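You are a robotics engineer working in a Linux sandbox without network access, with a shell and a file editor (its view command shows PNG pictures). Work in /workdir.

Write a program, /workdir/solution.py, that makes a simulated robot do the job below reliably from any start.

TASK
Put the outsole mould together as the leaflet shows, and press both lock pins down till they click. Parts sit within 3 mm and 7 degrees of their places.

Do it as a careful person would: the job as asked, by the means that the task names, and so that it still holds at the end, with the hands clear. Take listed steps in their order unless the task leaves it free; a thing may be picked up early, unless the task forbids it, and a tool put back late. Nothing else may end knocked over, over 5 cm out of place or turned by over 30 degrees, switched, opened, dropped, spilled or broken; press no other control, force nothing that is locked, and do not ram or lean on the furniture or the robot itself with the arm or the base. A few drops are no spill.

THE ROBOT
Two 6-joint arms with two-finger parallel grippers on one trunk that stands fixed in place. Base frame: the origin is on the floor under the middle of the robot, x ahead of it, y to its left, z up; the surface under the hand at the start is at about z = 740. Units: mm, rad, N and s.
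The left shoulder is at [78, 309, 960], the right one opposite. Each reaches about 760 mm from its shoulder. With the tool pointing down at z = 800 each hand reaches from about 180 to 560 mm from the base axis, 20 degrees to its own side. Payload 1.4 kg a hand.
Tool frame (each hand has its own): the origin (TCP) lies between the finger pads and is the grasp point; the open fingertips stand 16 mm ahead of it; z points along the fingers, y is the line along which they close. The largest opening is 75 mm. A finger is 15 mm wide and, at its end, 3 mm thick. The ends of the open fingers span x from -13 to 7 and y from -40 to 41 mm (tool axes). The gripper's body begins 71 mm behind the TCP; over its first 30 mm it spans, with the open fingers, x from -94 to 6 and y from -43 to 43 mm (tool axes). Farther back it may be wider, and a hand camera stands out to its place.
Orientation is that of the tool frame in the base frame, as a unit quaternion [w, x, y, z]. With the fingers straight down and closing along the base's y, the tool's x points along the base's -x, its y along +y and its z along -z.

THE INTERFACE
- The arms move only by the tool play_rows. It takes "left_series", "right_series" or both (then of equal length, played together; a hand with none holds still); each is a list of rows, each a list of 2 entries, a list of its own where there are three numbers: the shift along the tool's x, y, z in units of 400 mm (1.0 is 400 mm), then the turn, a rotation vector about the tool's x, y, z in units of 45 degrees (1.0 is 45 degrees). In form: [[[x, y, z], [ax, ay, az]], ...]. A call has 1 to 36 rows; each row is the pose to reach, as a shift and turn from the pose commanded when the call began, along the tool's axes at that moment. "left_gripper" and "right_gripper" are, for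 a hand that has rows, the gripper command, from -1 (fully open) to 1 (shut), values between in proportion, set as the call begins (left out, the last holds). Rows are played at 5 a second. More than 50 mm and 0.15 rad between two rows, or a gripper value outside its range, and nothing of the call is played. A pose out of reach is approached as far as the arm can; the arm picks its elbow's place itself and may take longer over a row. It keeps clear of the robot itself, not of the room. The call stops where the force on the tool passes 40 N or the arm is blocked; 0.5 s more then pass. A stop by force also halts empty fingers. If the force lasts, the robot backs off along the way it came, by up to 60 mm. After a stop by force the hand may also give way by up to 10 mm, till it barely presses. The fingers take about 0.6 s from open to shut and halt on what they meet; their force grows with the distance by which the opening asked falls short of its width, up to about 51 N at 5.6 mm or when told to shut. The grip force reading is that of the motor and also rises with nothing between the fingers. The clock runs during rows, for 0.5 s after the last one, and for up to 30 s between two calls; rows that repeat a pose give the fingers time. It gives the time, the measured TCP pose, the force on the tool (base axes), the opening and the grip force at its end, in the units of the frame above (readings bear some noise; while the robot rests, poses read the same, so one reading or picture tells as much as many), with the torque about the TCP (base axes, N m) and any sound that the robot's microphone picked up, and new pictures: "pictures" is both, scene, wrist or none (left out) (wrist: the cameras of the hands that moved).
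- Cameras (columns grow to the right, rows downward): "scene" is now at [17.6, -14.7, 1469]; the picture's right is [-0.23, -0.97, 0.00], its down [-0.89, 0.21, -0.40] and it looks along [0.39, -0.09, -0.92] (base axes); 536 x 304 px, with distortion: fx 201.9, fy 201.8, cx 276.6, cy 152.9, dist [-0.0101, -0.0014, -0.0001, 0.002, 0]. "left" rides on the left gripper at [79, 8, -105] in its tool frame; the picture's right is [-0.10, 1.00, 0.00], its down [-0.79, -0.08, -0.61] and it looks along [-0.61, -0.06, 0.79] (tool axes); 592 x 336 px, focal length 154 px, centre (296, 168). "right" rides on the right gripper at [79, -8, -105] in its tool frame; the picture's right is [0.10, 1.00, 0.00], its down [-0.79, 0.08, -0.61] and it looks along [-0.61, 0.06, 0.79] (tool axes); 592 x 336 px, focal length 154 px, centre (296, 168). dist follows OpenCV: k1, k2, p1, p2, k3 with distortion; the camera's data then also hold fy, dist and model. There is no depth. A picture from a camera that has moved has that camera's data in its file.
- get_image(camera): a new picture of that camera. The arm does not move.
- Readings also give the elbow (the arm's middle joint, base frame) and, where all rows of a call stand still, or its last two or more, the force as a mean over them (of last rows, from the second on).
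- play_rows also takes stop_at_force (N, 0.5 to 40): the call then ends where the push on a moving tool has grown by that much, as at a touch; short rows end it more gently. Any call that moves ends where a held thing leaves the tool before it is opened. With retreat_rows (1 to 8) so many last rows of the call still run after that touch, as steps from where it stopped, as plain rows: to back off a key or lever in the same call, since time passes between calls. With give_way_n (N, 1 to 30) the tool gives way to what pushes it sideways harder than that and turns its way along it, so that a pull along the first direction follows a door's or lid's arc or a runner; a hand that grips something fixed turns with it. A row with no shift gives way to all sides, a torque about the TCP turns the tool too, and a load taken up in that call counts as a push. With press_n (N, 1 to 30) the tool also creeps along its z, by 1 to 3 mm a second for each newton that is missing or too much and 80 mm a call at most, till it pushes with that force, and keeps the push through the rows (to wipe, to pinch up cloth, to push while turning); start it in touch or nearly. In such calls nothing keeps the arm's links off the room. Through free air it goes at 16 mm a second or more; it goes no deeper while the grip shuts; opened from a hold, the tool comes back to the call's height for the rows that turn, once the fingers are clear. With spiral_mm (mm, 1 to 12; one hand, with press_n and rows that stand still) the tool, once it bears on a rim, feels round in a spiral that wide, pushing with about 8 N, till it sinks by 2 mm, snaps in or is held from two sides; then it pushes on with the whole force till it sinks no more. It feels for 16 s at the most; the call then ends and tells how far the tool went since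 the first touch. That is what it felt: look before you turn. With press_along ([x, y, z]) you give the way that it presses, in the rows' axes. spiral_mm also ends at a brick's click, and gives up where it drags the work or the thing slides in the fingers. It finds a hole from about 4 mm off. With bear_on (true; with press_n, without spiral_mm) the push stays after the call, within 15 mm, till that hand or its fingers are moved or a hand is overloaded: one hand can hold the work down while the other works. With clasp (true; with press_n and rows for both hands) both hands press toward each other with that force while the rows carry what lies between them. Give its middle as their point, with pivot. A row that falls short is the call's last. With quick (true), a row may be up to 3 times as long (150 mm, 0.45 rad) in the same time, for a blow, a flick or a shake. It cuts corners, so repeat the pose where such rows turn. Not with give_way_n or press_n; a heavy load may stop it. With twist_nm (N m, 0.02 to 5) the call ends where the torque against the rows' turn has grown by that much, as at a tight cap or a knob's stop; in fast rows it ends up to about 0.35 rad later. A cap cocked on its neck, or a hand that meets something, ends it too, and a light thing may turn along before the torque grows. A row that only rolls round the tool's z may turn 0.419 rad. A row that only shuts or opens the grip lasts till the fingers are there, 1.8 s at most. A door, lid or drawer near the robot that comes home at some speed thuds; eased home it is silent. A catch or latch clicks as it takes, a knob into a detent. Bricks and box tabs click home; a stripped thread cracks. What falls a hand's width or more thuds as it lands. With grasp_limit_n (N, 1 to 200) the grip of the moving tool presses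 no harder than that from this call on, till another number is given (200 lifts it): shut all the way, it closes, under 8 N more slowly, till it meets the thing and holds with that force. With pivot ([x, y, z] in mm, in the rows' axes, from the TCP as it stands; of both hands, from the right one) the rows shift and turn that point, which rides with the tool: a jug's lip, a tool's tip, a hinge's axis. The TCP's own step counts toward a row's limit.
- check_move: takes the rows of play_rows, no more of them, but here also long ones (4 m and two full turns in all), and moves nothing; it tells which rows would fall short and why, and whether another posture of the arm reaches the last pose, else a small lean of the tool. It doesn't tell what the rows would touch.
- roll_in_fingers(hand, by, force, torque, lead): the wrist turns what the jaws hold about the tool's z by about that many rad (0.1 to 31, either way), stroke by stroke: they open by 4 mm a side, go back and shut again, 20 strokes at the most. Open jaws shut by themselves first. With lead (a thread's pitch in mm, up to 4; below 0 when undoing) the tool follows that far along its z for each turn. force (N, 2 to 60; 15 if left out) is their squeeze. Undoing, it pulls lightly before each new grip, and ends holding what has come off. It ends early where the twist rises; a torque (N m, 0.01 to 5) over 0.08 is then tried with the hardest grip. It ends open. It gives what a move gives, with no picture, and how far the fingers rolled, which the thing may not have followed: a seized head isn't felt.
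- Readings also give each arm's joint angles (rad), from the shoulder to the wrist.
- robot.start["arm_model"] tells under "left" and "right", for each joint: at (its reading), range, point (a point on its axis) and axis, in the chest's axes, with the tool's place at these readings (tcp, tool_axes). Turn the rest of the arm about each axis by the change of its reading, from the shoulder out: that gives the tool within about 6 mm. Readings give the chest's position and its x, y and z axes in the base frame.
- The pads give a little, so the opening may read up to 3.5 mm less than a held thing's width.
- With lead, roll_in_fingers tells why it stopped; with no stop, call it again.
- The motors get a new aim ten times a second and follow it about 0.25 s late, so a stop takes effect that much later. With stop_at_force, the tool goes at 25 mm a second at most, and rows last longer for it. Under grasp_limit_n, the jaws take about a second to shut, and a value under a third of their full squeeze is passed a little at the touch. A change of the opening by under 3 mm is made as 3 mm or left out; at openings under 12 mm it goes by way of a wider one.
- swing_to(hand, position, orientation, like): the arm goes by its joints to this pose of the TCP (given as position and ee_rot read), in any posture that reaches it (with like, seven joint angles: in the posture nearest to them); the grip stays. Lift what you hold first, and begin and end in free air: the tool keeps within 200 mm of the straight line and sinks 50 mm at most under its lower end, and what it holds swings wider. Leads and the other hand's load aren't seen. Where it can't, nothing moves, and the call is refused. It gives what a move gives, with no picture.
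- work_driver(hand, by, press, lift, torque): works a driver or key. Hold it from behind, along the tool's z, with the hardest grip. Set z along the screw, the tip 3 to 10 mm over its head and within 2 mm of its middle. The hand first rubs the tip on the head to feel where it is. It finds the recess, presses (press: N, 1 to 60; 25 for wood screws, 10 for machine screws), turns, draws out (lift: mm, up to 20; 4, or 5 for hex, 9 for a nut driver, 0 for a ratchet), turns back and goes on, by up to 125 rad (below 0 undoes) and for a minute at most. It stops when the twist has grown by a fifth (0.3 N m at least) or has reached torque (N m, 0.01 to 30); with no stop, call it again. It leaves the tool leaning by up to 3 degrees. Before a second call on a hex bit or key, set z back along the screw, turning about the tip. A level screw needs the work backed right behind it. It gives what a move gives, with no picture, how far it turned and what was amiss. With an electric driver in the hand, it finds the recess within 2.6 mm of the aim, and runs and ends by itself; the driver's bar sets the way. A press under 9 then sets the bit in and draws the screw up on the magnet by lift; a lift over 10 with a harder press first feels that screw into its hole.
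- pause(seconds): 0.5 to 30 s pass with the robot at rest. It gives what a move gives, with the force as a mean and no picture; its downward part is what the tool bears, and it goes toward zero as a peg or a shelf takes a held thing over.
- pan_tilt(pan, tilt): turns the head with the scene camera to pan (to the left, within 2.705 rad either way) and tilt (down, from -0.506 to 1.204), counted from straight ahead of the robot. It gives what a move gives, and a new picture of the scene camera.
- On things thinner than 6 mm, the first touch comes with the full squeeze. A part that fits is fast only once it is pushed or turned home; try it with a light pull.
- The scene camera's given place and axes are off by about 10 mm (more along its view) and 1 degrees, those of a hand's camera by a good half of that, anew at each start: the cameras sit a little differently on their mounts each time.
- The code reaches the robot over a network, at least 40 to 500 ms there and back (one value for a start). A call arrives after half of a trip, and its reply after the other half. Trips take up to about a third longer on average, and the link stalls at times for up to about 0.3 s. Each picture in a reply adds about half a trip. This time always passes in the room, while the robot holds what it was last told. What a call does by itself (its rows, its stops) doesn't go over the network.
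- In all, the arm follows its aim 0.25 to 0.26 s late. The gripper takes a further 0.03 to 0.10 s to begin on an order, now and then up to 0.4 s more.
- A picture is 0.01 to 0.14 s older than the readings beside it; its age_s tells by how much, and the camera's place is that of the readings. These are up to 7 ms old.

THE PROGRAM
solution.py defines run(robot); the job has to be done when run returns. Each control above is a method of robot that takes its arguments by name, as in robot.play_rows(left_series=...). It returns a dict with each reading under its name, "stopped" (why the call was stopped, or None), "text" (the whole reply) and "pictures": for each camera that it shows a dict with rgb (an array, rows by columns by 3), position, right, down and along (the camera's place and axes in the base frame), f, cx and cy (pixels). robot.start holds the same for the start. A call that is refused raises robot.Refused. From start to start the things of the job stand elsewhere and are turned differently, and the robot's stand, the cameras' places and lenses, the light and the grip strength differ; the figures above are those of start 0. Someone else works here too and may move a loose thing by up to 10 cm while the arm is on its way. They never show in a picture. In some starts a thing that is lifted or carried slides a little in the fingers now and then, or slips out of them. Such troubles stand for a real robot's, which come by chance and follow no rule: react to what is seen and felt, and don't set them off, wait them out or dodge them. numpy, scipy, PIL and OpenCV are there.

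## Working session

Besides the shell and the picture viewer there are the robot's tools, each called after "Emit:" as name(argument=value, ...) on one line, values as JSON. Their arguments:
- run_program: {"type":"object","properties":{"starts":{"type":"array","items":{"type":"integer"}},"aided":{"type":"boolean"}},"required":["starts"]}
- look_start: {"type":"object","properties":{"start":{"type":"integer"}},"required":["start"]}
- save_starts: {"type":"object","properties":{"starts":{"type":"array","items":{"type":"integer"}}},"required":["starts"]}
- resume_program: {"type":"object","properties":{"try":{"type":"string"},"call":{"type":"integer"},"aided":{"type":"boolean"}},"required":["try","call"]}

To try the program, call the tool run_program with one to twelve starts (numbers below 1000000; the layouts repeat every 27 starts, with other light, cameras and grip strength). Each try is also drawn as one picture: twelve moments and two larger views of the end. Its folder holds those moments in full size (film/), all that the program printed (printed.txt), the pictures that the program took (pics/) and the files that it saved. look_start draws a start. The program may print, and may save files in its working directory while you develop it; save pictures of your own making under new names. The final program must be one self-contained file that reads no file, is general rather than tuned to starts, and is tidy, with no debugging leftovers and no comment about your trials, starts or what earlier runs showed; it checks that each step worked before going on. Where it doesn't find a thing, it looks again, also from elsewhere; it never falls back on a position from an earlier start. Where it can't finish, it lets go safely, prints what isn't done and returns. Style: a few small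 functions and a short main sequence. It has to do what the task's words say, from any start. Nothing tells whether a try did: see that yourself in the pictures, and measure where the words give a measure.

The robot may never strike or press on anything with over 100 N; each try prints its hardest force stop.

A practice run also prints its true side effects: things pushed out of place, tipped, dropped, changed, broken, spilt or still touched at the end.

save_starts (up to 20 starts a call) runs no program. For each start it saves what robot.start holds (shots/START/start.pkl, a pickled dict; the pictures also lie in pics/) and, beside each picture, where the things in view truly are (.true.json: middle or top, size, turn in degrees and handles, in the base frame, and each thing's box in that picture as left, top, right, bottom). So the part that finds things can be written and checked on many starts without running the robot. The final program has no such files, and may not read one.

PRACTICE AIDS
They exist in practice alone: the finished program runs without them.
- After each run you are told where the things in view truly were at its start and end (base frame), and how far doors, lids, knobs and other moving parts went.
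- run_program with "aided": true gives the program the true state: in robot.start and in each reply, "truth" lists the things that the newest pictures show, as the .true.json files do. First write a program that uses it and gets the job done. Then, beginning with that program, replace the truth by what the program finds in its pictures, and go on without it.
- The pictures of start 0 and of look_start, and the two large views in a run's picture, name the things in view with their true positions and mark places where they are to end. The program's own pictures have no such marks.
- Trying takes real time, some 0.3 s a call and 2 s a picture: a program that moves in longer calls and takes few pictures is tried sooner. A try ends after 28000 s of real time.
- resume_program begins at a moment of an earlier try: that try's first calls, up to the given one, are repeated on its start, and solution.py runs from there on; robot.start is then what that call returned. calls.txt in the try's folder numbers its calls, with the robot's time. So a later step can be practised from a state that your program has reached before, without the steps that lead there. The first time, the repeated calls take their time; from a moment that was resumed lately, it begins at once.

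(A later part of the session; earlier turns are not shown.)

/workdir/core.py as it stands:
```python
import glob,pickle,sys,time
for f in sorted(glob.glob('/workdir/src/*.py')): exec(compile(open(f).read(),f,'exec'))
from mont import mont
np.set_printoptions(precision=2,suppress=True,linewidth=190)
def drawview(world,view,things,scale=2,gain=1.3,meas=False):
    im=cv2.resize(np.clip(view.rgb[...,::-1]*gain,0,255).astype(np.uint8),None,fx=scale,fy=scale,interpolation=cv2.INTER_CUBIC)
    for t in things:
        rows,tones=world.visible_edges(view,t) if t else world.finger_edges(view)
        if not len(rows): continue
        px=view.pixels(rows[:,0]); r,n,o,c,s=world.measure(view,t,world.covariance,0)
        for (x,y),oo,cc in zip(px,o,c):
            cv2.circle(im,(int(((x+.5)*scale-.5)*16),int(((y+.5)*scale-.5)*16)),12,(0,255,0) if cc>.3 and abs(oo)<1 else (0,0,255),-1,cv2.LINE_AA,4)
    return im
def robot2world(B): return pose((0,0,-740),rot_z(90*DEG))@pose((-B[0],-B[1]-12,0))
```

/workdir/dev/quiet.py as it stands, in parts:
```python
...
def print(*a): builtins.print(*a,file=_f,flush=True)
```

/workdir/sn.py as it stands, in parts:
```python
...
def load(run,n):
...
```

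```bash
cd /workdir && cat src/70*.py src/80*.py
```

```text
# ---------------------------------------------------------------- choosing a grip

FINGER_CORNERS = np.array([(7, 0, 16), (-8, 0, 16), (-12.8, 0, 13), (-42.6, 0, -34)])
HANDLES = {'heel': (0, 1), 'lid': (1,)}
Grips = collections.namedtuple('Grips', 'tools widths costs')
Hold = collections.namedtuple('Hold', 'cost arm grip width start goal')


def closing_lines(prism):
    """Middle, heading, width and cost of the lines along which the fingers meet two opposite faces."""
    loops = [prism.outline] + [hole for hole in prism.holes if np.ptp(hole) > 30]
    starts, ends = np.vstack(loops), np.vstack([np.roll(loop, -1, 0) for loop in loops])
    moments = cv2.moments(np.float32(prism.outline))
    centre = np.array([moments['m10'], moments['m01']]) / moments['m00']
    for yaw, offset in itertools.product(np.arange(0, 180, 5) * DEG, (0, -4, 4, -10, 10, -18, 18, -26, 26)):
        ahead, across = rot_z(yaw)[:2, :2].T
        before, after = (starts - centre) @ ahead - offset, (ends - centre) @ ahead - offset
        k = (before > 0) != (after > 0)
        points = starts[k] + (ends - starts)[k] * (before[k] / (before - after)[k])[:, None]
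        slants = np.arcsin(np.abs(unit((ends - starts)[k]) @ across)) / DEG
        order = np.argsort(points @ across)
        for first, second in {(0, 1), (len(order) - 2, len(order) - 1), (0, len(order) - 1)} if k.any() else ():
            pair = order[[first, second]]
            middle, width = points[pair].mean(0), norm(np.diff(points[pair], axis=0))
            if slants[pair].max() < 16 and width < 64:
                yield middle, yaw, width, np.square(slants[pair] / 10).sum() + norm(middle - centre) / 15


@functools.lru_cache(maxsize=None)
def grips(name):
    """All the ways to hold a part, as poses of the tool in its frame."""
    found = []
    for prism in [SHAPES[name][k] for k in HANDLES.get(name, (0,))]:
        lines = [((0, 0), 0, 2 * prism.outline[0, 0], 0)] if name in ROUND else closing_lines(prism)
        overlaps = [overlap for overlap in (6.5, 8.3, 10.5, 14, 18) if overlap < prism.top - prism.bottom - 1.5][-3:]
        for (middle, yaw, width, cost), pitch in itertools.product(lines, np.arange(-45, 56, 5) * DEG):
            for turn, overlap in itertools.product((0,) if name in ROUND else (0, math.pi), overlaps):
                axes = hand_axes(yaw + turn, pitch)
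                corners = FINGER_CORNERS @ axes.T
                place = np.r_[middle - (axes @ (-1, 0, 16 - overlap / 2))[:2], prism.top - overlap - corners[:, 2].min()]
                found.append((pose(place, axes), width, cost + 15 / overlap))
        if name in ROUND:
            for pitch, pad in itertools.product(np.arange(40, 141, 5) * DEG, ((1, 0, 13), (-4, 0, 12), (-1, 0, 9.5))):
                for axes in (hand_axes(0, pitch), hand_axes(0, -pitch)):
                    place = UP * max((prism.bottom + prism.top) / 2, prism.top - 12) - axes @ pad
                    found.append((pose(place, axes), lines[0][2], 2 + pad[2] / 5))
    return Grips(*(np.array(column) for column in zip(*found)))


class Site:
    """What it costs each arm to hold a thing at one place with each grip and each turn of a round part.

    Collisions are looked for only when a way is about to be chosen.
    """

    def __init__(self, cell, thing, where, rise, slack):
        self.arms, self.grips, self.rise, self.slack = cell.arms, grips(thing.name), rise, slack
        self.stand_in, self.others = Thing(thing.name, where), cell.standing(but=thing)
        spins = np.arange(0, 360, 15) * DEG if thing.name in ROUND else [0]
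        self.poses = np.array([where @ pose(axes=rot_z(spin)) for spin in spins])
        self.tools = self.poses @ self.grips.tools[:, None]
        pitch = np.arctan2(-self.tools[..., 2, 0], -self.tools[..., 2, 2]) / DEG
        usable = (np.abs(self.tools[..., 2, 1]) < 0.15) & (np.abs(pitch - 5) < 62)
        self.costs = np.full((len(self.arms), *usable.shape), np.inf)
        self.checked = set()
        for costs, arm in zip(self.costs, self.arms):
            strain = np.maximum(arm.strain(self.tools[usable]), arm.strain(raised(self.tools[usable], rise + 10)))
            costs[usable] = strain + (pitch[usable] / 30) ** 2

    def best_pose(self, arm, grip):
        return self.poses[self.costs[arm, grip].argmin()]

    def is_free(self, arm, grip):
        spin = self.costs[arm, grip].argmin()
        if (grip, spin) not in self.checked:
            self.checked.add((grip, spin))
            self.stand_in.pose = self.poses[spin]
            tools = [raised(self.tools[grip, spin], height) for height in (0, 10, 20, 35)]
            if hand_clearance(tools, {self.grips.widths[grip] + self.slack}, self.others + [self.stand_in]) < 0:
                self.costs[:, grip, spin] = np.inf
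        return self.costs[arm, grip, spin] < np.inf


def hold_costs(start, goal):
    return start.costs.min(2) + goal.costs.min(2) + start.grips.costs


def best_hold(start, goal):
    """The best arm and grip that serve at both sites, or None."""
    while True:
        costs = hold_costs(start, goal)
        arm, grip = np.unravel_index(costs.argmin(), costs.shape)
        if costs[arm, grip] == np.inf:
            return None
        if start.is_free(arm, grip) and goal.is_free(arm, grip):
            return Hold(costs[arm, grip], start.arms[arm], start.grips.tools[grip], start.grips.widths[grip],
                        start.best_pose(arm, grip), goal.best_pose(arm, grip))


def best_stopover(start, stopovers, goal):
    """The cost of going by the best of these sites, and the hold for the first leg."""
    def bound(site):
        return hold_costs(start, site).min() + hold_costs(site, goal).min()

    best = (np.inf, None)
    for site in sorted(stopovers, key=bound):
        if bound(site) < best[0] - 0.5:
            second = best_hold(site, goal)
            first = second and best_hold(start, site)
            if first and first.cost + second.cost < best[0]:
                best = (first.cost + second.cost, first)
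    return best


def free_spots(cell, thing):
    """Poses in which the thing could be put down on the table with room round it."""
    rest = rests(thing.name)[-1 if thing.name in ('guide pin', 'vent', 'bush') else 0]
    turns = [0] if thing.name in ROUND and rest[2, 2] > 0.5 else np.arange(0, 360, 30) * DEG
    for x, y, turn in itertools.product(range(-280, 281, 70), (-220, -165, -110, -40), turns):
        where = pose((x, y, 0), rot_z(turn)) @ rest
        corners = moved(where, thing.corners)
        if corners[:, 1].min() > -255 and clearance(corners * (1, 1, 0) + 20 * UP, np.array(19), cell.standing(thing)) > 0:
            yield where


# ---------------------------------------------------------------- picking and fitting

# A seat is a place on another part. The part meets it entry mm higher up. half is half the width
# of what goes in, or below zero that of a hole which goes over a peg. apart points away from a neighbour.
Seat = collections.namedtuple('Seat', 'name on place entry half apart')
SEATS = [
    Seat('stamp', 'base', (STAMP_X, 0, 15.5), 7.5, 5.6, 0),
    Seat('arch', 'base', (np.mean(PLATE_X['arch']), 0, POCKET_FLOOR), 13.5, -6.8, 0),
    Seat('heel', 'base', (np.mean(PLATE_X['heel']), 0, POCKET_FLOOR), 5, 22, -1),
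    Seat('ball', 'base', (np.mean(PLATE_X['ball']), 0, POCKET_FLOOR), 5, 28, 1),
    Seat('toe', 'base', (np.mean(PLATE_X['toe']), 0, POCKET_FLOOR), 5, 28, 1),
    Seat('filler', 'heel', (0, 0, 14), 10, -3.2, 0),
    Seat('guide pin', 'base', (GUIDE_X, 0, 8), 20, 4.9, 0),
    Seat('guide pin', 'base', (-GUIDE_X, 0, 8), 20, 4.9, 0),
    Seat('frame', 'base', (0, 0, BASE_TOP), 35, -5.6, 0),
    Seat('lid', 'base', (0, 0, 50), 13, -5.6, 0),
    Seat('vent', 'lid', (VENT_X[1], 0, 1), 7, 3.1, 0),
    Seat('vent', 'lid', (VENT_X[0], 0, 1), 7, 3.1, 0),
    Seat('bush', 'lid', (BUSH_X, 0, 1), 7, 4.8, 0),
    Seat('lock pin', 'lid', (LOCK_X, 0, -37), 45, 3.4, 0),
    Seat('lock pin', 'lid', (-LOCK_X, 0, -37), 45, 3.4, 0)]
SLIP = np.array([0.7, 0.1, 0.7, 0.2 * DEG, 1 * DEG, 0.2 * DEG])
IN_SEAT = np.array([0.6, 0.6, 0.2, 0.003, 0.003, 0.006])
PUSH = 3.5


class Fitter(Cell):
    """Picks parts up and fits them."""

    def __init__(self, robot):
        super().__init__(robot)
        self.fitted = {}

    def place_of(self, seat):
        return self.named(seat.on)[0].pose @ pose(seat.place)

    def home_in(self, arm, target, tolerance, looks=3):
        """Moves and looks until the tool stands this near to the pose that target gives."""
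        def miss():
            return norm(twist_between(arm.tool(), target())[:3] * (1, 1, 0.4))

        for _ in range(looks):
            for _ in range(5):
                arm.glide(target())
                if miss() < tolerance or miss() > 9:
                    break
            self.look(arm)
            if miss() < tolerance + 0.5:
                break
        if miss() > 6:
            raise Trouble(f'something is in the way of the {arm.name} hand')

    def pick(self, thing, hold):
        arm, thing.pose = hold.arm, hold.start

        def tool(height):
            return raised(thing.pose @ hold.grip, height)

        self.travel(arm, tool(35), hold.width + 12)
        if self.look(arm).shares[thing] < 0.4:
            raise Trouble(f'the {thing.name} is not where it was')
        self.home_in(arm, lambda: tool(18), 1.5)
        self.home_in(arm, lambda: tool(0), 1.2, 2)
        arm.grip(0)
        if abs(arm.width - hold.width) > 5:
            raise Trouble(f'the {thing.name} is not between the fingers')
        self.hand_over(thing, arm)
        off = thing.pose @ hold.grip
        thing.pose = pose((0, -off[1, 3], 0)) @ thing.pose
        self.doubt(thing, np.array([1, 0.7, 0.5, 1 * DEG, 1 * DEG, 3 * DEG]))
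        self.look(arm)
        arm.glide(raised(arm.tool(), 30))
        self.check_load(arm)

    def check_load(self, arm):
        self.doubt(arm.load, SLIP)
        self.look(arm)

    def ways_in(self, arm, seat, goal):
        """The directions in which a part may be drawn into its seat, the best first."""
        if seat.name not in ROUND:
            return [np.array([0, side, 0.0]) for side in (-1, 1)]
        inward = unit((arm.root()[:3, 3] - goal[:3, 3]) * (1, 1, 0))
        return [np.cross(UP, inward), np.cross(inward, UP), inward]

    def feel_in(self, arm, seat, goal, way, aside):
        """Leans the held part, draws its low edge over the seat until it catches, and rights it."""
        thing, across = arm.load, np.cross(UP, way)
        pivot = goal[:3, 3] + seat.half * way + seat.entry * UP
        lean = math.copysign(min(12 * DEG, 1.75 / abs(seat.half)), seat.half)
        back, apart = -min(abs(seat.half), 4), np.array([seat.apart, 0, 0])

        def tool(along, up, leaning=1, gap=0):
            tilt = pose(pivot, rotation(across * lean * leaning)) @ pose(-pivot)
            shift = way * along + across * aside + UP * up + apart * gap
            return pose(shift) @ tilt @ raised(goal, seat.entry) @ inverse(thing.pose)

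        if arm.strain(tool(back, 0)) == np.inf or hand_clearance([tool(back, -2), tool(2, -3)], {arm.width}, self.standing()) < -1:
            lean /= 2
        if norm(twist_between(arm.tool(), tool(back, 12))[:2]) > 25:
            self.travel(arm, tool(back, 28, gap=2.5))
            self.check_load(arm)
        arm.glide(tool(back, 11, gap=2.5))
        arm.settle_aim()
        self.check_load(arm)
        self.home_in(arm, lambda: tool(back, 3, gap=2.5), 0.8, 2)
        down, drag = -PUSH * UP - 1.5 * apart, 0.6 * PUSH * way
        arm.urge([(tool(back, -1), -apart, 3), (tool(back, -1), down, 2), (tool(3, -2), down + drag, 10)])
        arm.urge([(arm.tool(), down + drag, 1), (tool(0, -3, 0), down + 0.5 * drag, 5), (tool(0, -5, 0), -PUSH * UP, 3)])

    def sink(self, arm, seat, goal):
        """Pushes the held part down into its seat, rocking it where it sticks."""
        thing = arm.load

        def offset():
            return thing.where()[:3, 3] - goal[:3, 3]

        def tool(shift, turn=0):
            return pose(shift) @ goal @ pose(axes=rot_z(turn)) @ inverse(thing.pose)

        for _ in range(8):
            height = offset()[2]
            if norm(offset()[:2]) > 5 or height < 0.5:
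                break
            arm.urge([(arm.tool(), -PUSH * UP, 1), (tool(UP * max(height - 12, -2)), -PUSH * UP, 6)])
            if offset()[2] > max(height - 3, 1):
                height = offset()[2]
                ways = np.array([(0, 1, 0), (0, -1, 0), (1, 0, 0), (-1, 0, 0)])
                arm.urge([(tool(1.5 * way + UP * (height - 1), way[0] * DEG), 2.5 * (way - UP), 4) for way in ways]
                         + [(tool(UP * (height - 3)), -PUSH * UP, 4)])
                if offset()[2] > height - 3:
                    break
        arm.settle_aim()
        self.check_load(arm)
        return offset()

    def insert(self, arm, seat, goal):
        ways = self.ways_in(arm, seat, goal)
        for way, aside in zip(itertools.cycle(ways), (0, 0, 1.5, 1.5, -1.5, -1.5)):
            goal = pose(self.place_of(seat)[:3, 3], goal[:3, :3])
            self.feel_in(arm, seat, goal, way, aside * (not seat.apart))
            offset = self.sink(arm, seat, goal)
            if norm(offset[:2]) < 4 and offset[2] < max(seat.entry - 8, 2.5):
                return
            arm.glide(raised(arm.tool(), seat.entry + 8 - offset[2]))
        raise Trouble(f'the {seat.name} does not go in')

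    def put_down(self, arm, where):
        def tool(height):
            return raised(where, height) @ inverse(arm.load.pose)

        self.travel(arm, tool(20))
        arm.settle_aim()
        self.check_load(arm)
        arm.urge([(tool(0), np.zeros(3), 5), (tool(-1.5), -1.5 * UP, 3)])
        arm.settle_aim()

    def release(self, arm):
        thing = arm.load
        self.hand_over(thing, None)
        arm.grip(min(arm.width + 8, OPEN))
        self.doubt(thing, np.array([1, 1, 2, 1.5 * DEG, 1.5 * DEG, 1 * DEG]))
        arm.glide(raised(arm.tool(), 30))
        arm.settle_aim()
        return self.look(arm)

    def plan(self, thing, seat):
        """The next hold for a part on its way to a seat, and the seat where that leg ends (None: the table)."""
        def site(seat):
            return Site(self, thing, self.place_of(seat), seat.entry, 6)

        start, goal = Site(self, thing, thing.pose, 20, 12), site(seat)
        hold = best_hold(start, goal)
        options = [(hold.cost, hold, seat)] if hold else []
        if not hold or hold.cost > 12:
            for twin in SEATS:
                if twin.name == seat.name and twin is not seat and twin not in self.fitted and seat.name != 'lock pin':
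                    options.append((*best_stopover(start, [site(twin)], goal), twin))
            if all(option[0] == np.inf for option in options) or seat.name not in RACK_SEATS:
                spots = [Site(self, thing, where, 10, 12) for where in free_spots(self, thing)]
                options.append((*best_stopover(start, spots, goal), None))
        cost, hold, end = min(options, key=lambda option: option[0])
        if cost == np.inf:
            raise Trouble(f'no hand can take the {thing.name}')
        return hold, end

    def is_seated(self, thing, seat):
        place = self.place_of(seat)
        twist = twist_between(place, thing.pose)
        turned = thing.name not in ROUND and abs(twist[5]) > 4 * DEG
        high = 12 if thing.name == 'lock pin' else 2.5
        return norm(twist[:2]) < 3.5 and twist[2] < high and thing.pose[2, 2] > math.cos(5 * DEG) and not turned

    def press(self, pin):
        """Presses a lock pin down with the shut fingertips until it clicks."""
        def tool(axes, height):
            return pose(moved(pin.pose, UP * (60 + height)) - axes @ (3, 0, 16), axes)

        options = [(arm, hand_axes(math.atan2(*(pin.pose[:3, 3] - arm.root()[:3, 3])[1::-1]), pitch * DEG), pitch)
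                   for arm in self.arms for pitch in range(10, 50, 5)]
        arm, axes, _ = min(options, key=lambda option: option[0].strain(tool(option[1], 20)) + option[2] / 5)
        self.travel(arm, tool(axes, 25), 0)
        arm.settle_aim()
        self.look(arm)
        self.home_in(arm, lambda: tool(axes, 5), 1)
        for force in (10, 20, 30):
            reply = arm.play([arm.aim] * 25, press_n=force, press_along=list(-arm.tool()[2, :3]))
            arm.settle_aim()
            if 'click' in reply['text']:
                break
        arm.glide(raised(arm.tool(), 30))
        self.doubt(pin, np.array([0.3, 0.3, 4, 0, 0, 0]))
        self.look(arm)

    def loose(self, names):
        return [thing for thing in self.things if thing.name in names and thing not in self.fitted.values()]

    def locate(self, seat):
        """Finds the part for a seat afresh, as it may have been moved or mistaken for a like one."""
        def nearest():
            return min(self.loose([seat.name]), key=lambda thing: norm(thing.pose[:2, 3] - self.place_of(seat)[:2, 3]))

        doubtful = self.suspects | ({nearest()} if self.loose([seat.name]) else set())
        for thing in self.loose([seat.name for seat in SEATS]):
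            if thing in doubtful and moved(thing.pose, thing.corners)[:, 2].min() < 5:
                self.forget(thing)
        self.survey(self.missing)
        for _ in range(3):
            self.survey([seat.name])
            if self.loose([seat.name]):
                return nearest()
            for thing in self.loose(LOOSE['green'] if seat.name in LOOSE['green'] else []):
                self.forget(thing)
        raise Trouble(f'the {seat.name} is not to be found')

    def fit(self, seat):
        for _ in range(4):
            thing = self.locate(seat)
            hold, end = self.plan(thing, seat)
            self.pick(thing, hold)
            if end:
                self.insert(hold.arm, end, hold.goal)
            else:
                self.put_down(hold.arm, hold.goal)
            self.release(hold.arm)
            if self.is_seated(thing, seat):
                self.fitted[seat] = thing
                if seat.name == 'lock pin':
                    self.press(thing)
                else:
                    thing.pose = self.place_of(seat)
                    self.doubt(thing, IN_SEAT, afresh=True)
                return
        raise Trouble(f'the {seat.name} is not in its place')
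```

```bash
cd /workdir && cat dev/hook.py dev/full.py
```

```text
# ======== development harness
import builtins, pickle, sys, time, traceback
np.set_printoptions(precision=2, suppress=True, linewidth=200)
_out = open('out.txt', 'w')
LOG = []
import re
def dbg(*a): builtins.print(f'[{len(LOG)}]', re.sub(r'(?<=[\[ ]) +','',' '.join(map(str,a))), file=_out, flush=True)
class Tap:
    def __init__(s, robot): s._r = robot; s.start = robot.start; s.Refused = robot.Refused; s.last = robot.start
    def __getattr__(s, name):
        f = getattr(s._r, name)
        def call(**kw):
            try: o = f(**kw)
            except s.Refused as e:
                LOG.append((name, kw, {'refused': str(e)})); dbg('REFUSED', name, e); raise
            LOG.append((name, kw, o)); s.last = o
            if o.get('stopped'): dbg('STOPPED', o['stopped'][:150])
            for key in o:
                if 'sound' in key and o[key]: dbg('SOUND',key,o[key])
            return o
        return call
NAMES={'heel tread plate':'heel','arch tread plate':'arch','ball tread plate':'ball','toe tread plate':'toe','size stamp':'stamp','heel filler':'filler','mould frame':'frame','mould lid':'lid','guide pin':'guide pin','air vent':'vent','pouring bush':'bush','lock pin':'lock pin'}
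TAP=[]
def all_truth():
    for o in [TAP[0].start]+[l[2] for l in LOG]:
        t=o.get('truth') or []
        yield from (t['things'] if isinstance(t,dict) else t)
def base_centre():
    for t in all_truth():
        if t['name']=='pouring bush': return np.array([t['centre'][0]+107,t['centre'][1]-323,740])
def truth_of(thing):
    B=base_centre(); m=moved(thing.where(),thing.middle)
    if B is None: return ''
    c=[(rot_z(90*DEG)@(t['centre']-B),t) for t in all_truth() if NAMES.get(t['name'])==thing.name]
    if thing.name in('guide pin','vent','lock pin') and c:
        k=min(norm(p-m) for p,t in c); c=[x for x in c if norm(x[0]-m)<k+4]
    if not c: return ''
    p,t=c[-1]; return f"true err {np.round(m-p,1)} yaw {t['yaw']+90:.0f} tilt {t['tilt']}"
def show(thing):
    w=thing.where(); return f"{thing.name} {np.round(w[:3,3],1)} yaw {heading(w)/DEG:.1f} up {np.round(w[:2,2]/DEG,1)} {truth_of(thing)}"
def drawview(world,view,things,scale=2,gain=1.2):
    im=cv2.resize(np.clip(view.rgb[...,::-1]*gain,0,255).astype(np.uint8),None,fx=scale,fy=scale,interpolation=cv2.INTER_CUBIC)
    for t in things:
        rows,tones=world.visible_edges(view,t)
        if t.name=='leaflet':
            for x,y in view.pixels(moved(t.pose,t.corners[len(t.corners)//2:])): cv2.circle(im,(int(x*scale),int(y*scale)),1,(255,0,0),-1)
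        if not len(rows): continue
        px=view.pixels(rows[:,0]); r,n,o,c,s=world.measure(view,t,world.covariance,0)
        for (x,y),oo,cc in zip(px,o,c):
            cv2.circle(im,(int(((x+.5)*scale-.5)*16),int(((y+.5)*scale-.5)*16)),12,(0,255,0) if cc>.3 and abs(oo)<1 else (0,0,255),-1,cv2.LINE_AA,4)
    return im
def wrap(cls,name):
    def deco(f):
        old=getattr(cls,name); setattr(cls,name,lambda s,*a,**k:f(old,s,*a,**k))
    return deco
@wrap(Cell,'look')
def _(old,s,arm,*a,**k):
    E={k:x.copy() for k,x in arm.errors.items()}; v=old(s,arm,*a,**k); E,arm.errors=arm.errors,E; T=arm.tool(); arm.errors=E; e=twist_between(T,arm.tool())
    dbg('look',arm.name[0],np.round(arm.tool()[:3,3]),'inn',np.round(e[:3],1),' '.join(f'{t.name[:3]}{g*100:.0f}' for t,g in v.shares.items() if g>=0),f'q3 {arm.angles[2]:.1f} |',rel(arm) if arm.load else '')
    cv2.imwrite(f'o{len(LOG):04d}.jpg',drawview(s,v,s.things)); return v
@wrap(Cell,'recognise')
def _(old,s,view,names,spot,radius,*x):
    o2=s.observe; R=[]
    def obs(v,th,*a,**k): g=o2(v,th,*a,**k); R.append(f'{th[0].name}@{heading(th[0].pose)/DEG:.0f}:{g[0][0]:.2f}'); return g
    s.observe=obs
    try: n,w=old(s,view,names,spot,radius,*x)
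    finally: del s.observe
    dbg('  recognise',np.round(spot),' '.join(sorted(R,key=lambda r:-float(r.split(':')[1]))[:3]),'->',n and show(Thing(n,w))); return n,w
SNAP={}
@wrap(Cell,'picture')
def _(old,s,arm):
    v=old(s,arm)
    SNAP[len(LOG)]=dict(arm=arm.name,cov=np.float32(s.covariance),things=[(t.name,t.pose.copy(),t.holder and t.holder.name) for t in s.things],
        arms={a.name:dict(errors={k:e.copy() for k,e in a.errors.items()},angles=a.angles,direction=a.direction,width=a.width,table_hue=a.table_hue,table_light=getattr(a,'table_light',None)) for a in s.arms})
    return v
_init=Trouble.__init__
def _tinit(s,*a): _init(s,*a); dbg('TROUBLE',*a)
Trouble.__init__=_tinit
def rel(arm):
    t=arm.load
    return f"{t.name} {np.round(t.where()[:3,3],1)} up {np.round(t.where()[:2,2]/DEG,1)} yaw {heading(t.where())/DEG:.1f}" if t else f"T {np.round(arm.tool()[:3,3],1)}"
def force(arm): return np.round(rot_z(90*DEG)@TAP[0].last[arm.name+'_wrist_force'],1)
@wrap(Arm,'glide')
def _(old,s,tool,*a,**k):
    r=old(s,tool,*a,**k); e=twist_between(tool,s.tool()); dbg('  glide err',np.round(e[:3],1),np.round(e[3:]/DEG,1),'F',force(s),rel(s)); return r
@wrap(Arm,'grip')
def _(old,s,w,**k):
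    T=s.tool(); r=old(s,w,**k); dbg('  grip',round(w,1),'moved',np.round(s.tool()[:3,3]-T[:3,3],1),'w',s.width,rel(s),'leads',np.int32(s.leads.ravel()*1000)); return r
CHUNK=[0]
@wrap(Arm,'urge')
def _(old,s,steps,*a,**k):
    if CHUNK[0]:
        def play(aims,**kk):
            del s.play
            for i in range(0,len(aims),CHUNK[0]):
                r=s.play(aims[i:i+CHUNK[0]],**kk); dbg('     .',i+CHUNK[0],'F',force(s),rel(s))
            return r
        s.play=play
    r=old(s,steps,*a,**k); e=twist_between(steps[-1][0],s.tool()); dbg('  urge  lag',np.round(e[:3],1),np.round(e[3:]/DEG,1),'F',force(s),rel(s)); return r
KIN=[]
@wrap(Arm,'read')
def _(old,s,r):
    old(s,r); KIN.append((len(LOG),s.name,getattr(s,'aim',s.angles).copy(),s.angles.copy(),np.r_[r[s.name+'_wrist_force'],r[s.name+'_torque']],r.get(s.name+'_mean force'),r['t']))
def pitch_of(T): return round(math.atan2(-T[2,0],-T[2,2])/DEG)
def desc(h): return '-' if not h else f'{h.arm.name[0]} c{h.cost:.1f} w{h.width:.0f} p{pitch_of(h.start@h.grip)}/{pitch_of(h.goal@h.grip)} y{heading(-h.start@h.grip)/DEG:.0f}/{heading(-h.goal@h.grip)/DEG:.0f}'
def state(s):
    return dict(cov=s.covariance.copy(),things=[(t.name,t.pose.copy(),t.holder and t.holder.name) for t in s.things],arm=s.arm.name,missing=list(s.missing),
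      fitted=[(SEATS.index(k),s.things.index(t)) for k,t in s.fitted.items()],
      arms={a.name:{k:v for k,v in pickle.loads(pickle.dumps({k:v for k,v in a.__dict__.items() if k not in('robot','load')})).items()} for a in s.arms})
def restore(robot,S):
    c=Fitter(robot); A={a.name:a for a in c.arms}
    for t in list(c.things): c.remove(t)
    for name,where,h in S['things']:
        t=c.add(name,where.copy(),np.zeros(6)); t.holder=A.get(h)
        if h: A[h].load=t
    c.base=c.things[0]; c.covariance=S['cov']; c.arm=A[S['arm']]; c.missing=S['missing']; c.fitted={SEATS[i]:c.things[j] for i,j in S['fitted']}
    for h,d in S['arms'].items(): A[h].__dict__.update(d)
    return c
CHECK={}
@wrap(Fitter,'fit')
def _(old,s,seat):
    CHECK[SEATS.index(seat)]=(len(LOG),state(s)); dbg('=====',SEATS.index(seat),seat.name,'t',TAP[0].last['t']); old(s,seat); dbg('===== done',show(s.fitted[seat]))
@wrap(Fitter,'plan')
def _(old,s,thing,seat):
    t0=time.time(); h,end=old(s,thing,seat); dbg('== plan',show(thing),'|',desc(h),'->',end and end.name,np.round(h.goal[:3,3]),f'{time.time()-t0:.1f}s'); return h,end
@wrap(Fitter,'feel_in')
def _(old,s,arm,seat,goal,way,aside):
    dbg('== feel',seat.name,np.round(way[:2],1),aside,'goal',np.round(goal[:3,3],1)); old(s,arm,seat,goal,way,aside)
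@wrap(Fitter,'sink')
def _(old,s,*a):
    r=old(s,*a); dbg('== sunk',np.round(r,1)); return r
@wrap(Fitter,'is_seated')
def _(old,s,thing,seat):
    r=old(s,thing,seat); dbg('== seated',r,show(thing)); return r
def run(robot):
    tap = Tap(robot)
    TAP.append(tap)
    try: main(tap)
    except Exception:
        dbg(traceback.format_exc()[-700:]); builtins.print(traceback.format_exc()[-150:])
    finally: pickle.dump((dict(robot.start), LOG), open('log.pkl', 'wb')); pickle.dump(SNAP,open('snap.pkl','wb')); pickle.dump(KIN,open('kin.pkl','wb')); pickle.dump(CHECK,open('check.pkl','wb'))
def main(robot):
    c=Fitter(robot); c.park(c.arms[1]); views=c.find_mould(c.arms[0]); c.find_leaflet(views); c.find_mould(c.arms[1]); c.survey(c.missing)
    for seat in SEATS: c.fit(seat)
    c.park(c.arm)
```

View /workdir/start0/pics/000_scene.png

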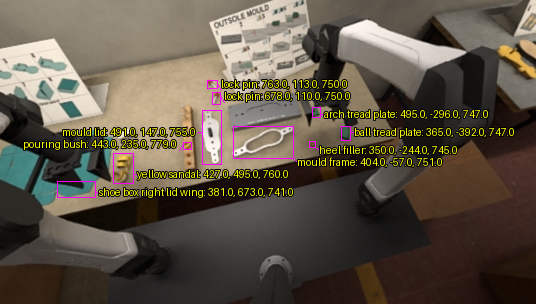

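```bash
cd /workdir && ls runs | tail -8; ls runs/023_start1 | head -30; ls shots | tr '\n' ' '; cat sn.py ed.py t17.py; python3 - <<'E'
import json
d=json.load(open('shots/0/pics/000_scene.true.json')) if __import__('os').path.exists('shots/0/pics/000_scene.true.json') else None
print(json.dumps(d)[:3000])
E
```

```text
017_start13
018_start12
019_start13
020_start13
021_start12
022_start12
023_start1
023_start12
calls.txt
check.pkl
film
film.png
kin.pkl
log.pkl
o0025.jpg
o0027.jpg
o0029.jpg
o0031.jpg
o0033.jpg
o0035.jpg
o0039.jpg
o0041.jpg
o0043.jpg
o0045.jpg
o0047.jpg
o0049.jpg
o0051.jpg
o0053.jpg
o0055.jpg
o0057.jpg
o0059.jpg
o0061.jpg
o0064.jpg
o0067.jpg
o0069.jpg
o0073.jpg
o0077.jpg
o0079.jpg
0 1 10 11 12 13 14 15 16 17 18 19 2 27 28 29 3 30 34 4 5 54 6 7 8 9 from core import *
import core,functools
class Fake:
    Refused=Exception
    def __init__(s,st): s.start=st
@functools.lru_cache(2)
def files(run): return pickle.load(open(f'/workdir/runs/{run}/log.pkl','rb')),pickle.load(open(f'/workdir/runs/{run}/snap.pkl','rb'))
def load(run,n):
    (st,L),S=files(run); S=S[n]; c=[x for x in (globals().get('Fitter'),globals().get('Cell')) if x][0](Fake(st)); A={a.name:a for a in c.arms}
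    for t in list(c.things): c.remove(t)
    for name,where,h in S['things']:
        t=c.add(name,where.copy(),np.zeros(6)); t.holder=A.get(h)
        if h: A[h].load=t
    c.base=c.things[0]; c.covariance=np.float64(S['cov'])
    for h,d in S['arms'].items():
        A[h].__dict__.update({k:({kk:vv.copy() for kk,vv in v.items()} if k=='errors' else v) for k,v in d.items()}); A[h].aim=A[h].angles
    a=A[S['arm']]; c.arm=a
    return c,a,View(a,L[n-1][2]['pictures'][a.name])
def ortho(v,M,z,w,h,res):
    u,t=np.meshgrid((np.arange(int(w*res))+.5)/res-w/2,-((np.arange(int(h*res))+.5)/res-h/2))
    P=moved(M,np.stack([u,t,np.full_like(u,z)],-1)); return np.clip(sampled(v.rgb,v.pixels(P))[...,::-1]*150/np.exp(v.arm.table_light),0,255).astype(np.uint8)
def crop(c,v,point,things,half=45,scale=6):
    im=drawview(c,v,things,scale); x,y=np.int32(v.pixels(np.array(point,float))*scale); im=np.pad(im,((half*scale,)*2,(half*scale,)*2,(0,0)))
    return im[y:y+2*half*scale,x:x+2*half*scale]
def sub(p,*pairs):
    p='/workdir/'+p; s=open(p).read()
    for a,b in zip(pairs[::2],pairs[1::2]):
        assert a in s,(p,a); s=s.replace(a,b)
    open(p,'w').write(s)
def between(p,a,b,new):
    p='/workdir/'+p; s=open(p).read(); i=s.index(a); j=s.index(b,i) if b else len(s); open(p,'w').write(s[:i]+new+s[j:])
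from sn import *
NAMES={'heel tread plate':'heel','arch tread plate':'arch','ball tread plate':'ball','toe tread plate':'toe','size stamp':'stamp','heel filler':'filler','mould frame':'frame','mould lid':'lid'}
run=sys.argv[1]; (st,L),S=files(run)
print({k:v for k,v in L[max(S)-1][2]['pictures'].popitem()[1].items() if k!='rgb'}) if 0 else 0
T={}
for o in [st]+[l[2] for l in L]:
    t=o.get('truth') or []
    for x in (t['things'] if isinstance(t,dict) else t):
        T.setdefault(x['name'],x)
print(T['pouring bush'], {k:v for k,v in L[sorted(S)[3]-1][2]['pictures']['right'].items() if k!='rgb'})
for n in map(int,sys.argv[2:]):
    c,a,v=load(run,n); c.look(a,v); R=c.tool_rates(a)
    print(n,'tool',a.tool()[:3,3],'sd',np.sqrt(np.diag(R@c.covariance@R.T))[:3],'mount',a.errors['mount'][:3],a.errors['mount'][3:]/DEG,'sd',np.sqrt(np.diag(c.covariance)[c.slots[a,'mount']])[:3],'stand',a.errors['stand'][:3],a.errors['stand'][3:]/DEG,'off',a.errors['offset']/DEG)
    if a.load: print('    in hand',a.load.pose[:3,3],'sd',np.sqrt(np.diag(c.covariance)[c.slots[a.load]])[:3])
{"time_s": 0.0, "things": [{"name": "heel tread plate", "centre": [619.0, -313.0, 752.0], "size": [45.0, 44.0, 24.0], "yaw": -77.0, "tilt": 0, "foot_top_z": [740.0, 764.0]}, {"name": "arch tread plate", "centre": [495.0, -296.0, 747.0], "size": [37.0, 50.0, 14.0], "yaw": 5.0, "tilt": 0, "foot_top_z": [740.0, 754.0], "box": [312, 107, 320, 117]}, {"name": "ball tread plate", "centre": [365.0, -392.0, 747.0], "size": [34.0, 59.0, 14.0], "yaw": -114.0, "tilt": 0, "foot_top_z": [740.0, 754.0], "box": [341, 126, 350, 140]}, {"name": "toe tread plate", "centre": [539.0, -408.0, 747.0], "size": [33.0, 58.0, 14.0], "yaw": -25.0, "tilt": 0, "foot_top_z": [740.0, 754.0]}, {"name": "heel filler", "centre": [350.0, -244.0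, 745.0], "size": [24.0, 24.0, 10.0], "yaw": -94.0, "tilt": 0, "foot_top_z": [740.0, 750.0], "box": [309, 141, 315, 147]}, {"name": "mould frame", "centre": [404.0, -57.0, 751.0], "size": [264.0, 75.0, 22.0], "yaw": -77.0, "tilt": 0, "foot_top_z": [740.0, 762.0], "box": [233, 126, 293, 158]}, {"name": "mould lid", "centre": [491.0, 147.0, 755.0], "size": [264.0, 75.0, 30.0], "yaw": 2.0, "tilt": 0, "foot_top_z": [740.0, 770.0], "box": [202, 110, 221, 164]}, {"name": "guide pin", "centre": [617.0, 235.0, 782.0], "size": [10.0, 10.0, 56.0], "yaw": -90.0, "tilt": 0, "foot_top_z": [754.0, 810.0]}, {"name": "air vent", "centre": [403.0, 235.0, 776.0], "size": [13.0, 13.0, 20.0], "yaw": -90.0, "tilt": 0, "foot_top_z": [767.0, 786.0]}, {"name": "guide pin", "centre": [577.0, 235.0, 782.0], "size": [10.0, 10.0, 56.0], "yaw": -90.0, "tilt": 0, "foot_top_z": [754.0, 810.0]}, {"name": "air vent", "centre": [369.0, 235.0, 776.0], "size": [13.0, 13.0, 20.0], "yaw": -90.0, "tilt": 0, "foot_top_z": [767.0, 786.0]}, {"name": "pouring bush", "centre": [443.0, 235.0, 779.0], "size": [24.0, 24.0, 26.0], "yaw": -90.0, "tilt": 0, "foot_top_z": [767.0, 792.0], "box": [183, 142, 191, 149]}, {"name": "lock pin", "centre": [763.0, 113.0, 750.0], "size": [20.0, 20.0, 60.0], "yaw": -56.0, "tilt": 90, "foot_top_z": [738.0, 762.0], "box": [207, 80, 217, 88]}, {"name": "lock pin", "centre": [678.0, 110.0, 750.0], "size": [20.0, 20.0, 60.0], "yaw": -117.0, "tilt": 90, "foot_top_z": [736.0, 764.0], "box": [212, 92, 220, 104]}, {"name": "yellow sandal", "centre": [427.0, 495.0, 760.0], "size": [122.0, 48.0, 39.0], "yaw": -5.0, "tilt": 0, "foot_top_z": [740.0, 779.0], "box": [113, 153, 133, 183]}, {"name": "shoe box right lid wing", "centre": [381.0, 673.0, 741.0], "handles": [[367.0, 662.0, 741.0]], "moves":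 "turns", "axis": [0.0, 1.0, 0.0], "pivot": [400.0, 676.0, 741.0], "now": 0.0, "shut_open": [90.0, 0.0], "box": [57, 181, 95, 197]}]}
```

```bash
cd /workdir && grep -E "==|TROUB|STOP" runs/023_start1/out.txt | cut -c1-200; tail -3 runs/023_start1/calls.txt
```

```text
[47] ===== 0 stamp t 138.2
[49] == plan stamp [228.3 27. -0. ] yaw -0.8 up [-0. -0.] true err [-0.7 3. 0.5] yaw -54 tilt 0 | r c3.8 w11 p25/25 y89/120 -> stamp [-11. 0. 15.] 0.0s
[59] == feel stamp [0.9 0.4] 0 goal [-10.8 0. 15.5]
[73] == sunk [-0.1 2.9 -0.3]
[77] == seated True stamp [-11.1 2.7 15.2] yaw 119.8 up [0.7 -0.4] true err [-2.9 4.6 -0.3] yaw -26 tilt 0
[77] ===== done stamp [-10.8 -0. 15.5] yaw 0.0 up [-0. 0.] true err [-2.8 2. -0. ] yaw -26 tilt 0
[77] ===== 1 arch t 186.3
[79] == plan arch [257.8 127.5 -0.1] yaw -118.0 up [-0. -0.] true err [1. 6.8 -0.1] yaw 243 tilt 0 | r c11.1 w43 p45/45 y62/-180 -> arch [-11. -0. 23.] 0.2s
[95] == feel arch [0. -1.] 0 goal [-11. 0. 23.]
[118] == sunk [-3.2 0.1 -0. ]
[122] == seated True arch [-14.4 -0.2 21.3] yaw 0.2 up [1.3 -0.7] true err [-4.2 3.1 -1.6] yaw 0 tilt 0
[122] ===== done arch [-11. 0. 23.] yaw 0.0 up [-0. 0.] true err [-1. 3.4 -0. ] yaw 0 tilt 0
[122] ===== 2 heel t 258.2
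[125] == plan heel [438.7 -64.7 0. ] yaw -72.6 up [0. -0.] true err [4.9 2.3 0. ] yaw -73 tilt 0 | r c5.6 w5 p30/30 y47/120 -> heel [-53. -0. 23.] 0.2s
[138] == feel heel [0. -1.] 0 goal [-52.6 -0. 23. ]
[150] == sunk [-0. 2.3 -1.5]
[154] == seated True heel [-52.6 1.8 20.9] yaw 0.3 up [-0.1 -0.9] true err [-4.6 4.8 -2.1] yaw 0 tilt 0
[154] ===== done heel [-52.6 -0. 23. ] yaw 0.0 up [-0. 0.] true err [-4.6 3.2 -0. ] yaw 0 tilt 0
[154] ===== 3 ball t 313.8
[156] == plan ball [228.5 -96.2 -0. ] yaw 20.4 up [0. -0.] true err [-0.4 1.6 -0. ] yaw 20 tilt 0 | r c8.5 w59 p-15/-15 y15/-5 -> ball [25. 0. 23.] 2.2s
[166] == feel ball [0. -1.] 0 goal [24.9 0. 23. ]
[177] == sunk [0.1 -0.9 0.7]
[181] == seated True ball [24.6 -1.1 23.2] yaw 0.6 up [-0.5 0.3] true err [-2.5 2.7 0.2] yaw 0 tilt 0
[181] ===== done ball [24.9 0. 23. ] yaw 0.0 up [-0. -0.] true err [-2.1 3.8 0. ] yaw 0 tilt 0
[181] ===== 4 toe t 361.4
[183] == plan toe [301.1 34.8 0. ] yaw -51.1 up [0. 0.] true err [1.4 5.3 0. ] yaw -51 tilt 0 | r c10.4 w57 p30/30 y124/175 -> toe [59. 0. 23.] 1.3s
[196] == feel toe [0. -1.] 0 goal [58.7 0. 23. ]
[209] == sunk [-2.7 -0.1 2.8]
[210] == feel toe [0. 1.] 0 goal [58.7 0. 23. ]
[226] == sunk [-3.6 -0.4 2.3]
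[230] == seated True toe [55.7 0.3 25.2] yaw -0.0 up [0.2 0.6] true err [-4.3 3.5 2.3] yaw -1 tilt 0
[230] ===== done toe [58.7 0. 23. ] yaw 0.0 up [-0. -0.] true err [-1.3 3.2 0. ] yaw -1 tilt 0
[230] ===== 5 filler t 442.6
[232] == plan filler [350.7 -49. -0. ] yaw -0.3 up [0. 0.] true err [0.7 4. -0. ] yaw 23 tilt 0 | r c4.8 w24 p30/30 y75/120 -> filler [-52. -0. 37.] 0.0s
[242] == feel filler [0.9 0.5] 0 goal [-51.6 -0.5 36.9]
[262] == sunk [-0.4 2.2 8.2]
[263] == feel filler [-0.9 -0.5] 0 goal [-51.8 -0.5 36.9]
[283] == sunk [-9.9 -2. 8.1]
[284] == feel filler [0.5 -0.9] 1.5 goal [-51.8 -0.5 36.9]
[295] == sunk [-6.5 -1.4 7.8]
[296] == feel filler [0.9 0.5] 1.5 goal [-51.9 -0.6 36.9]
[307] == sunk [-2.3 3.1 7.6]
[308] == feel filler [-0.9 -0.5] -1.5 goal [-51.9 -0.6 36.9]
[320] == sunk [-4.1 1.4 7.5]
[321] == feel filler [0.5 -0.9] -1.5 goal [-51.9 -0.6 36.9]
[340] == sunk [-2.5 4.6 -0.8]
[341] TROUBLE the filler does not go in
 CHECK[SEATS.index(seat)]=(len(LOG),state(s)); dbg('=====',SEATS.index(seat),seat.name,'t',TAP[0].last['t']); old(s,seat); dbg('===== done',show(s.fitted[seat]))
339 619.2 s swing_to
340 620.0 s play_rows
341 621.8 s play_rows
```

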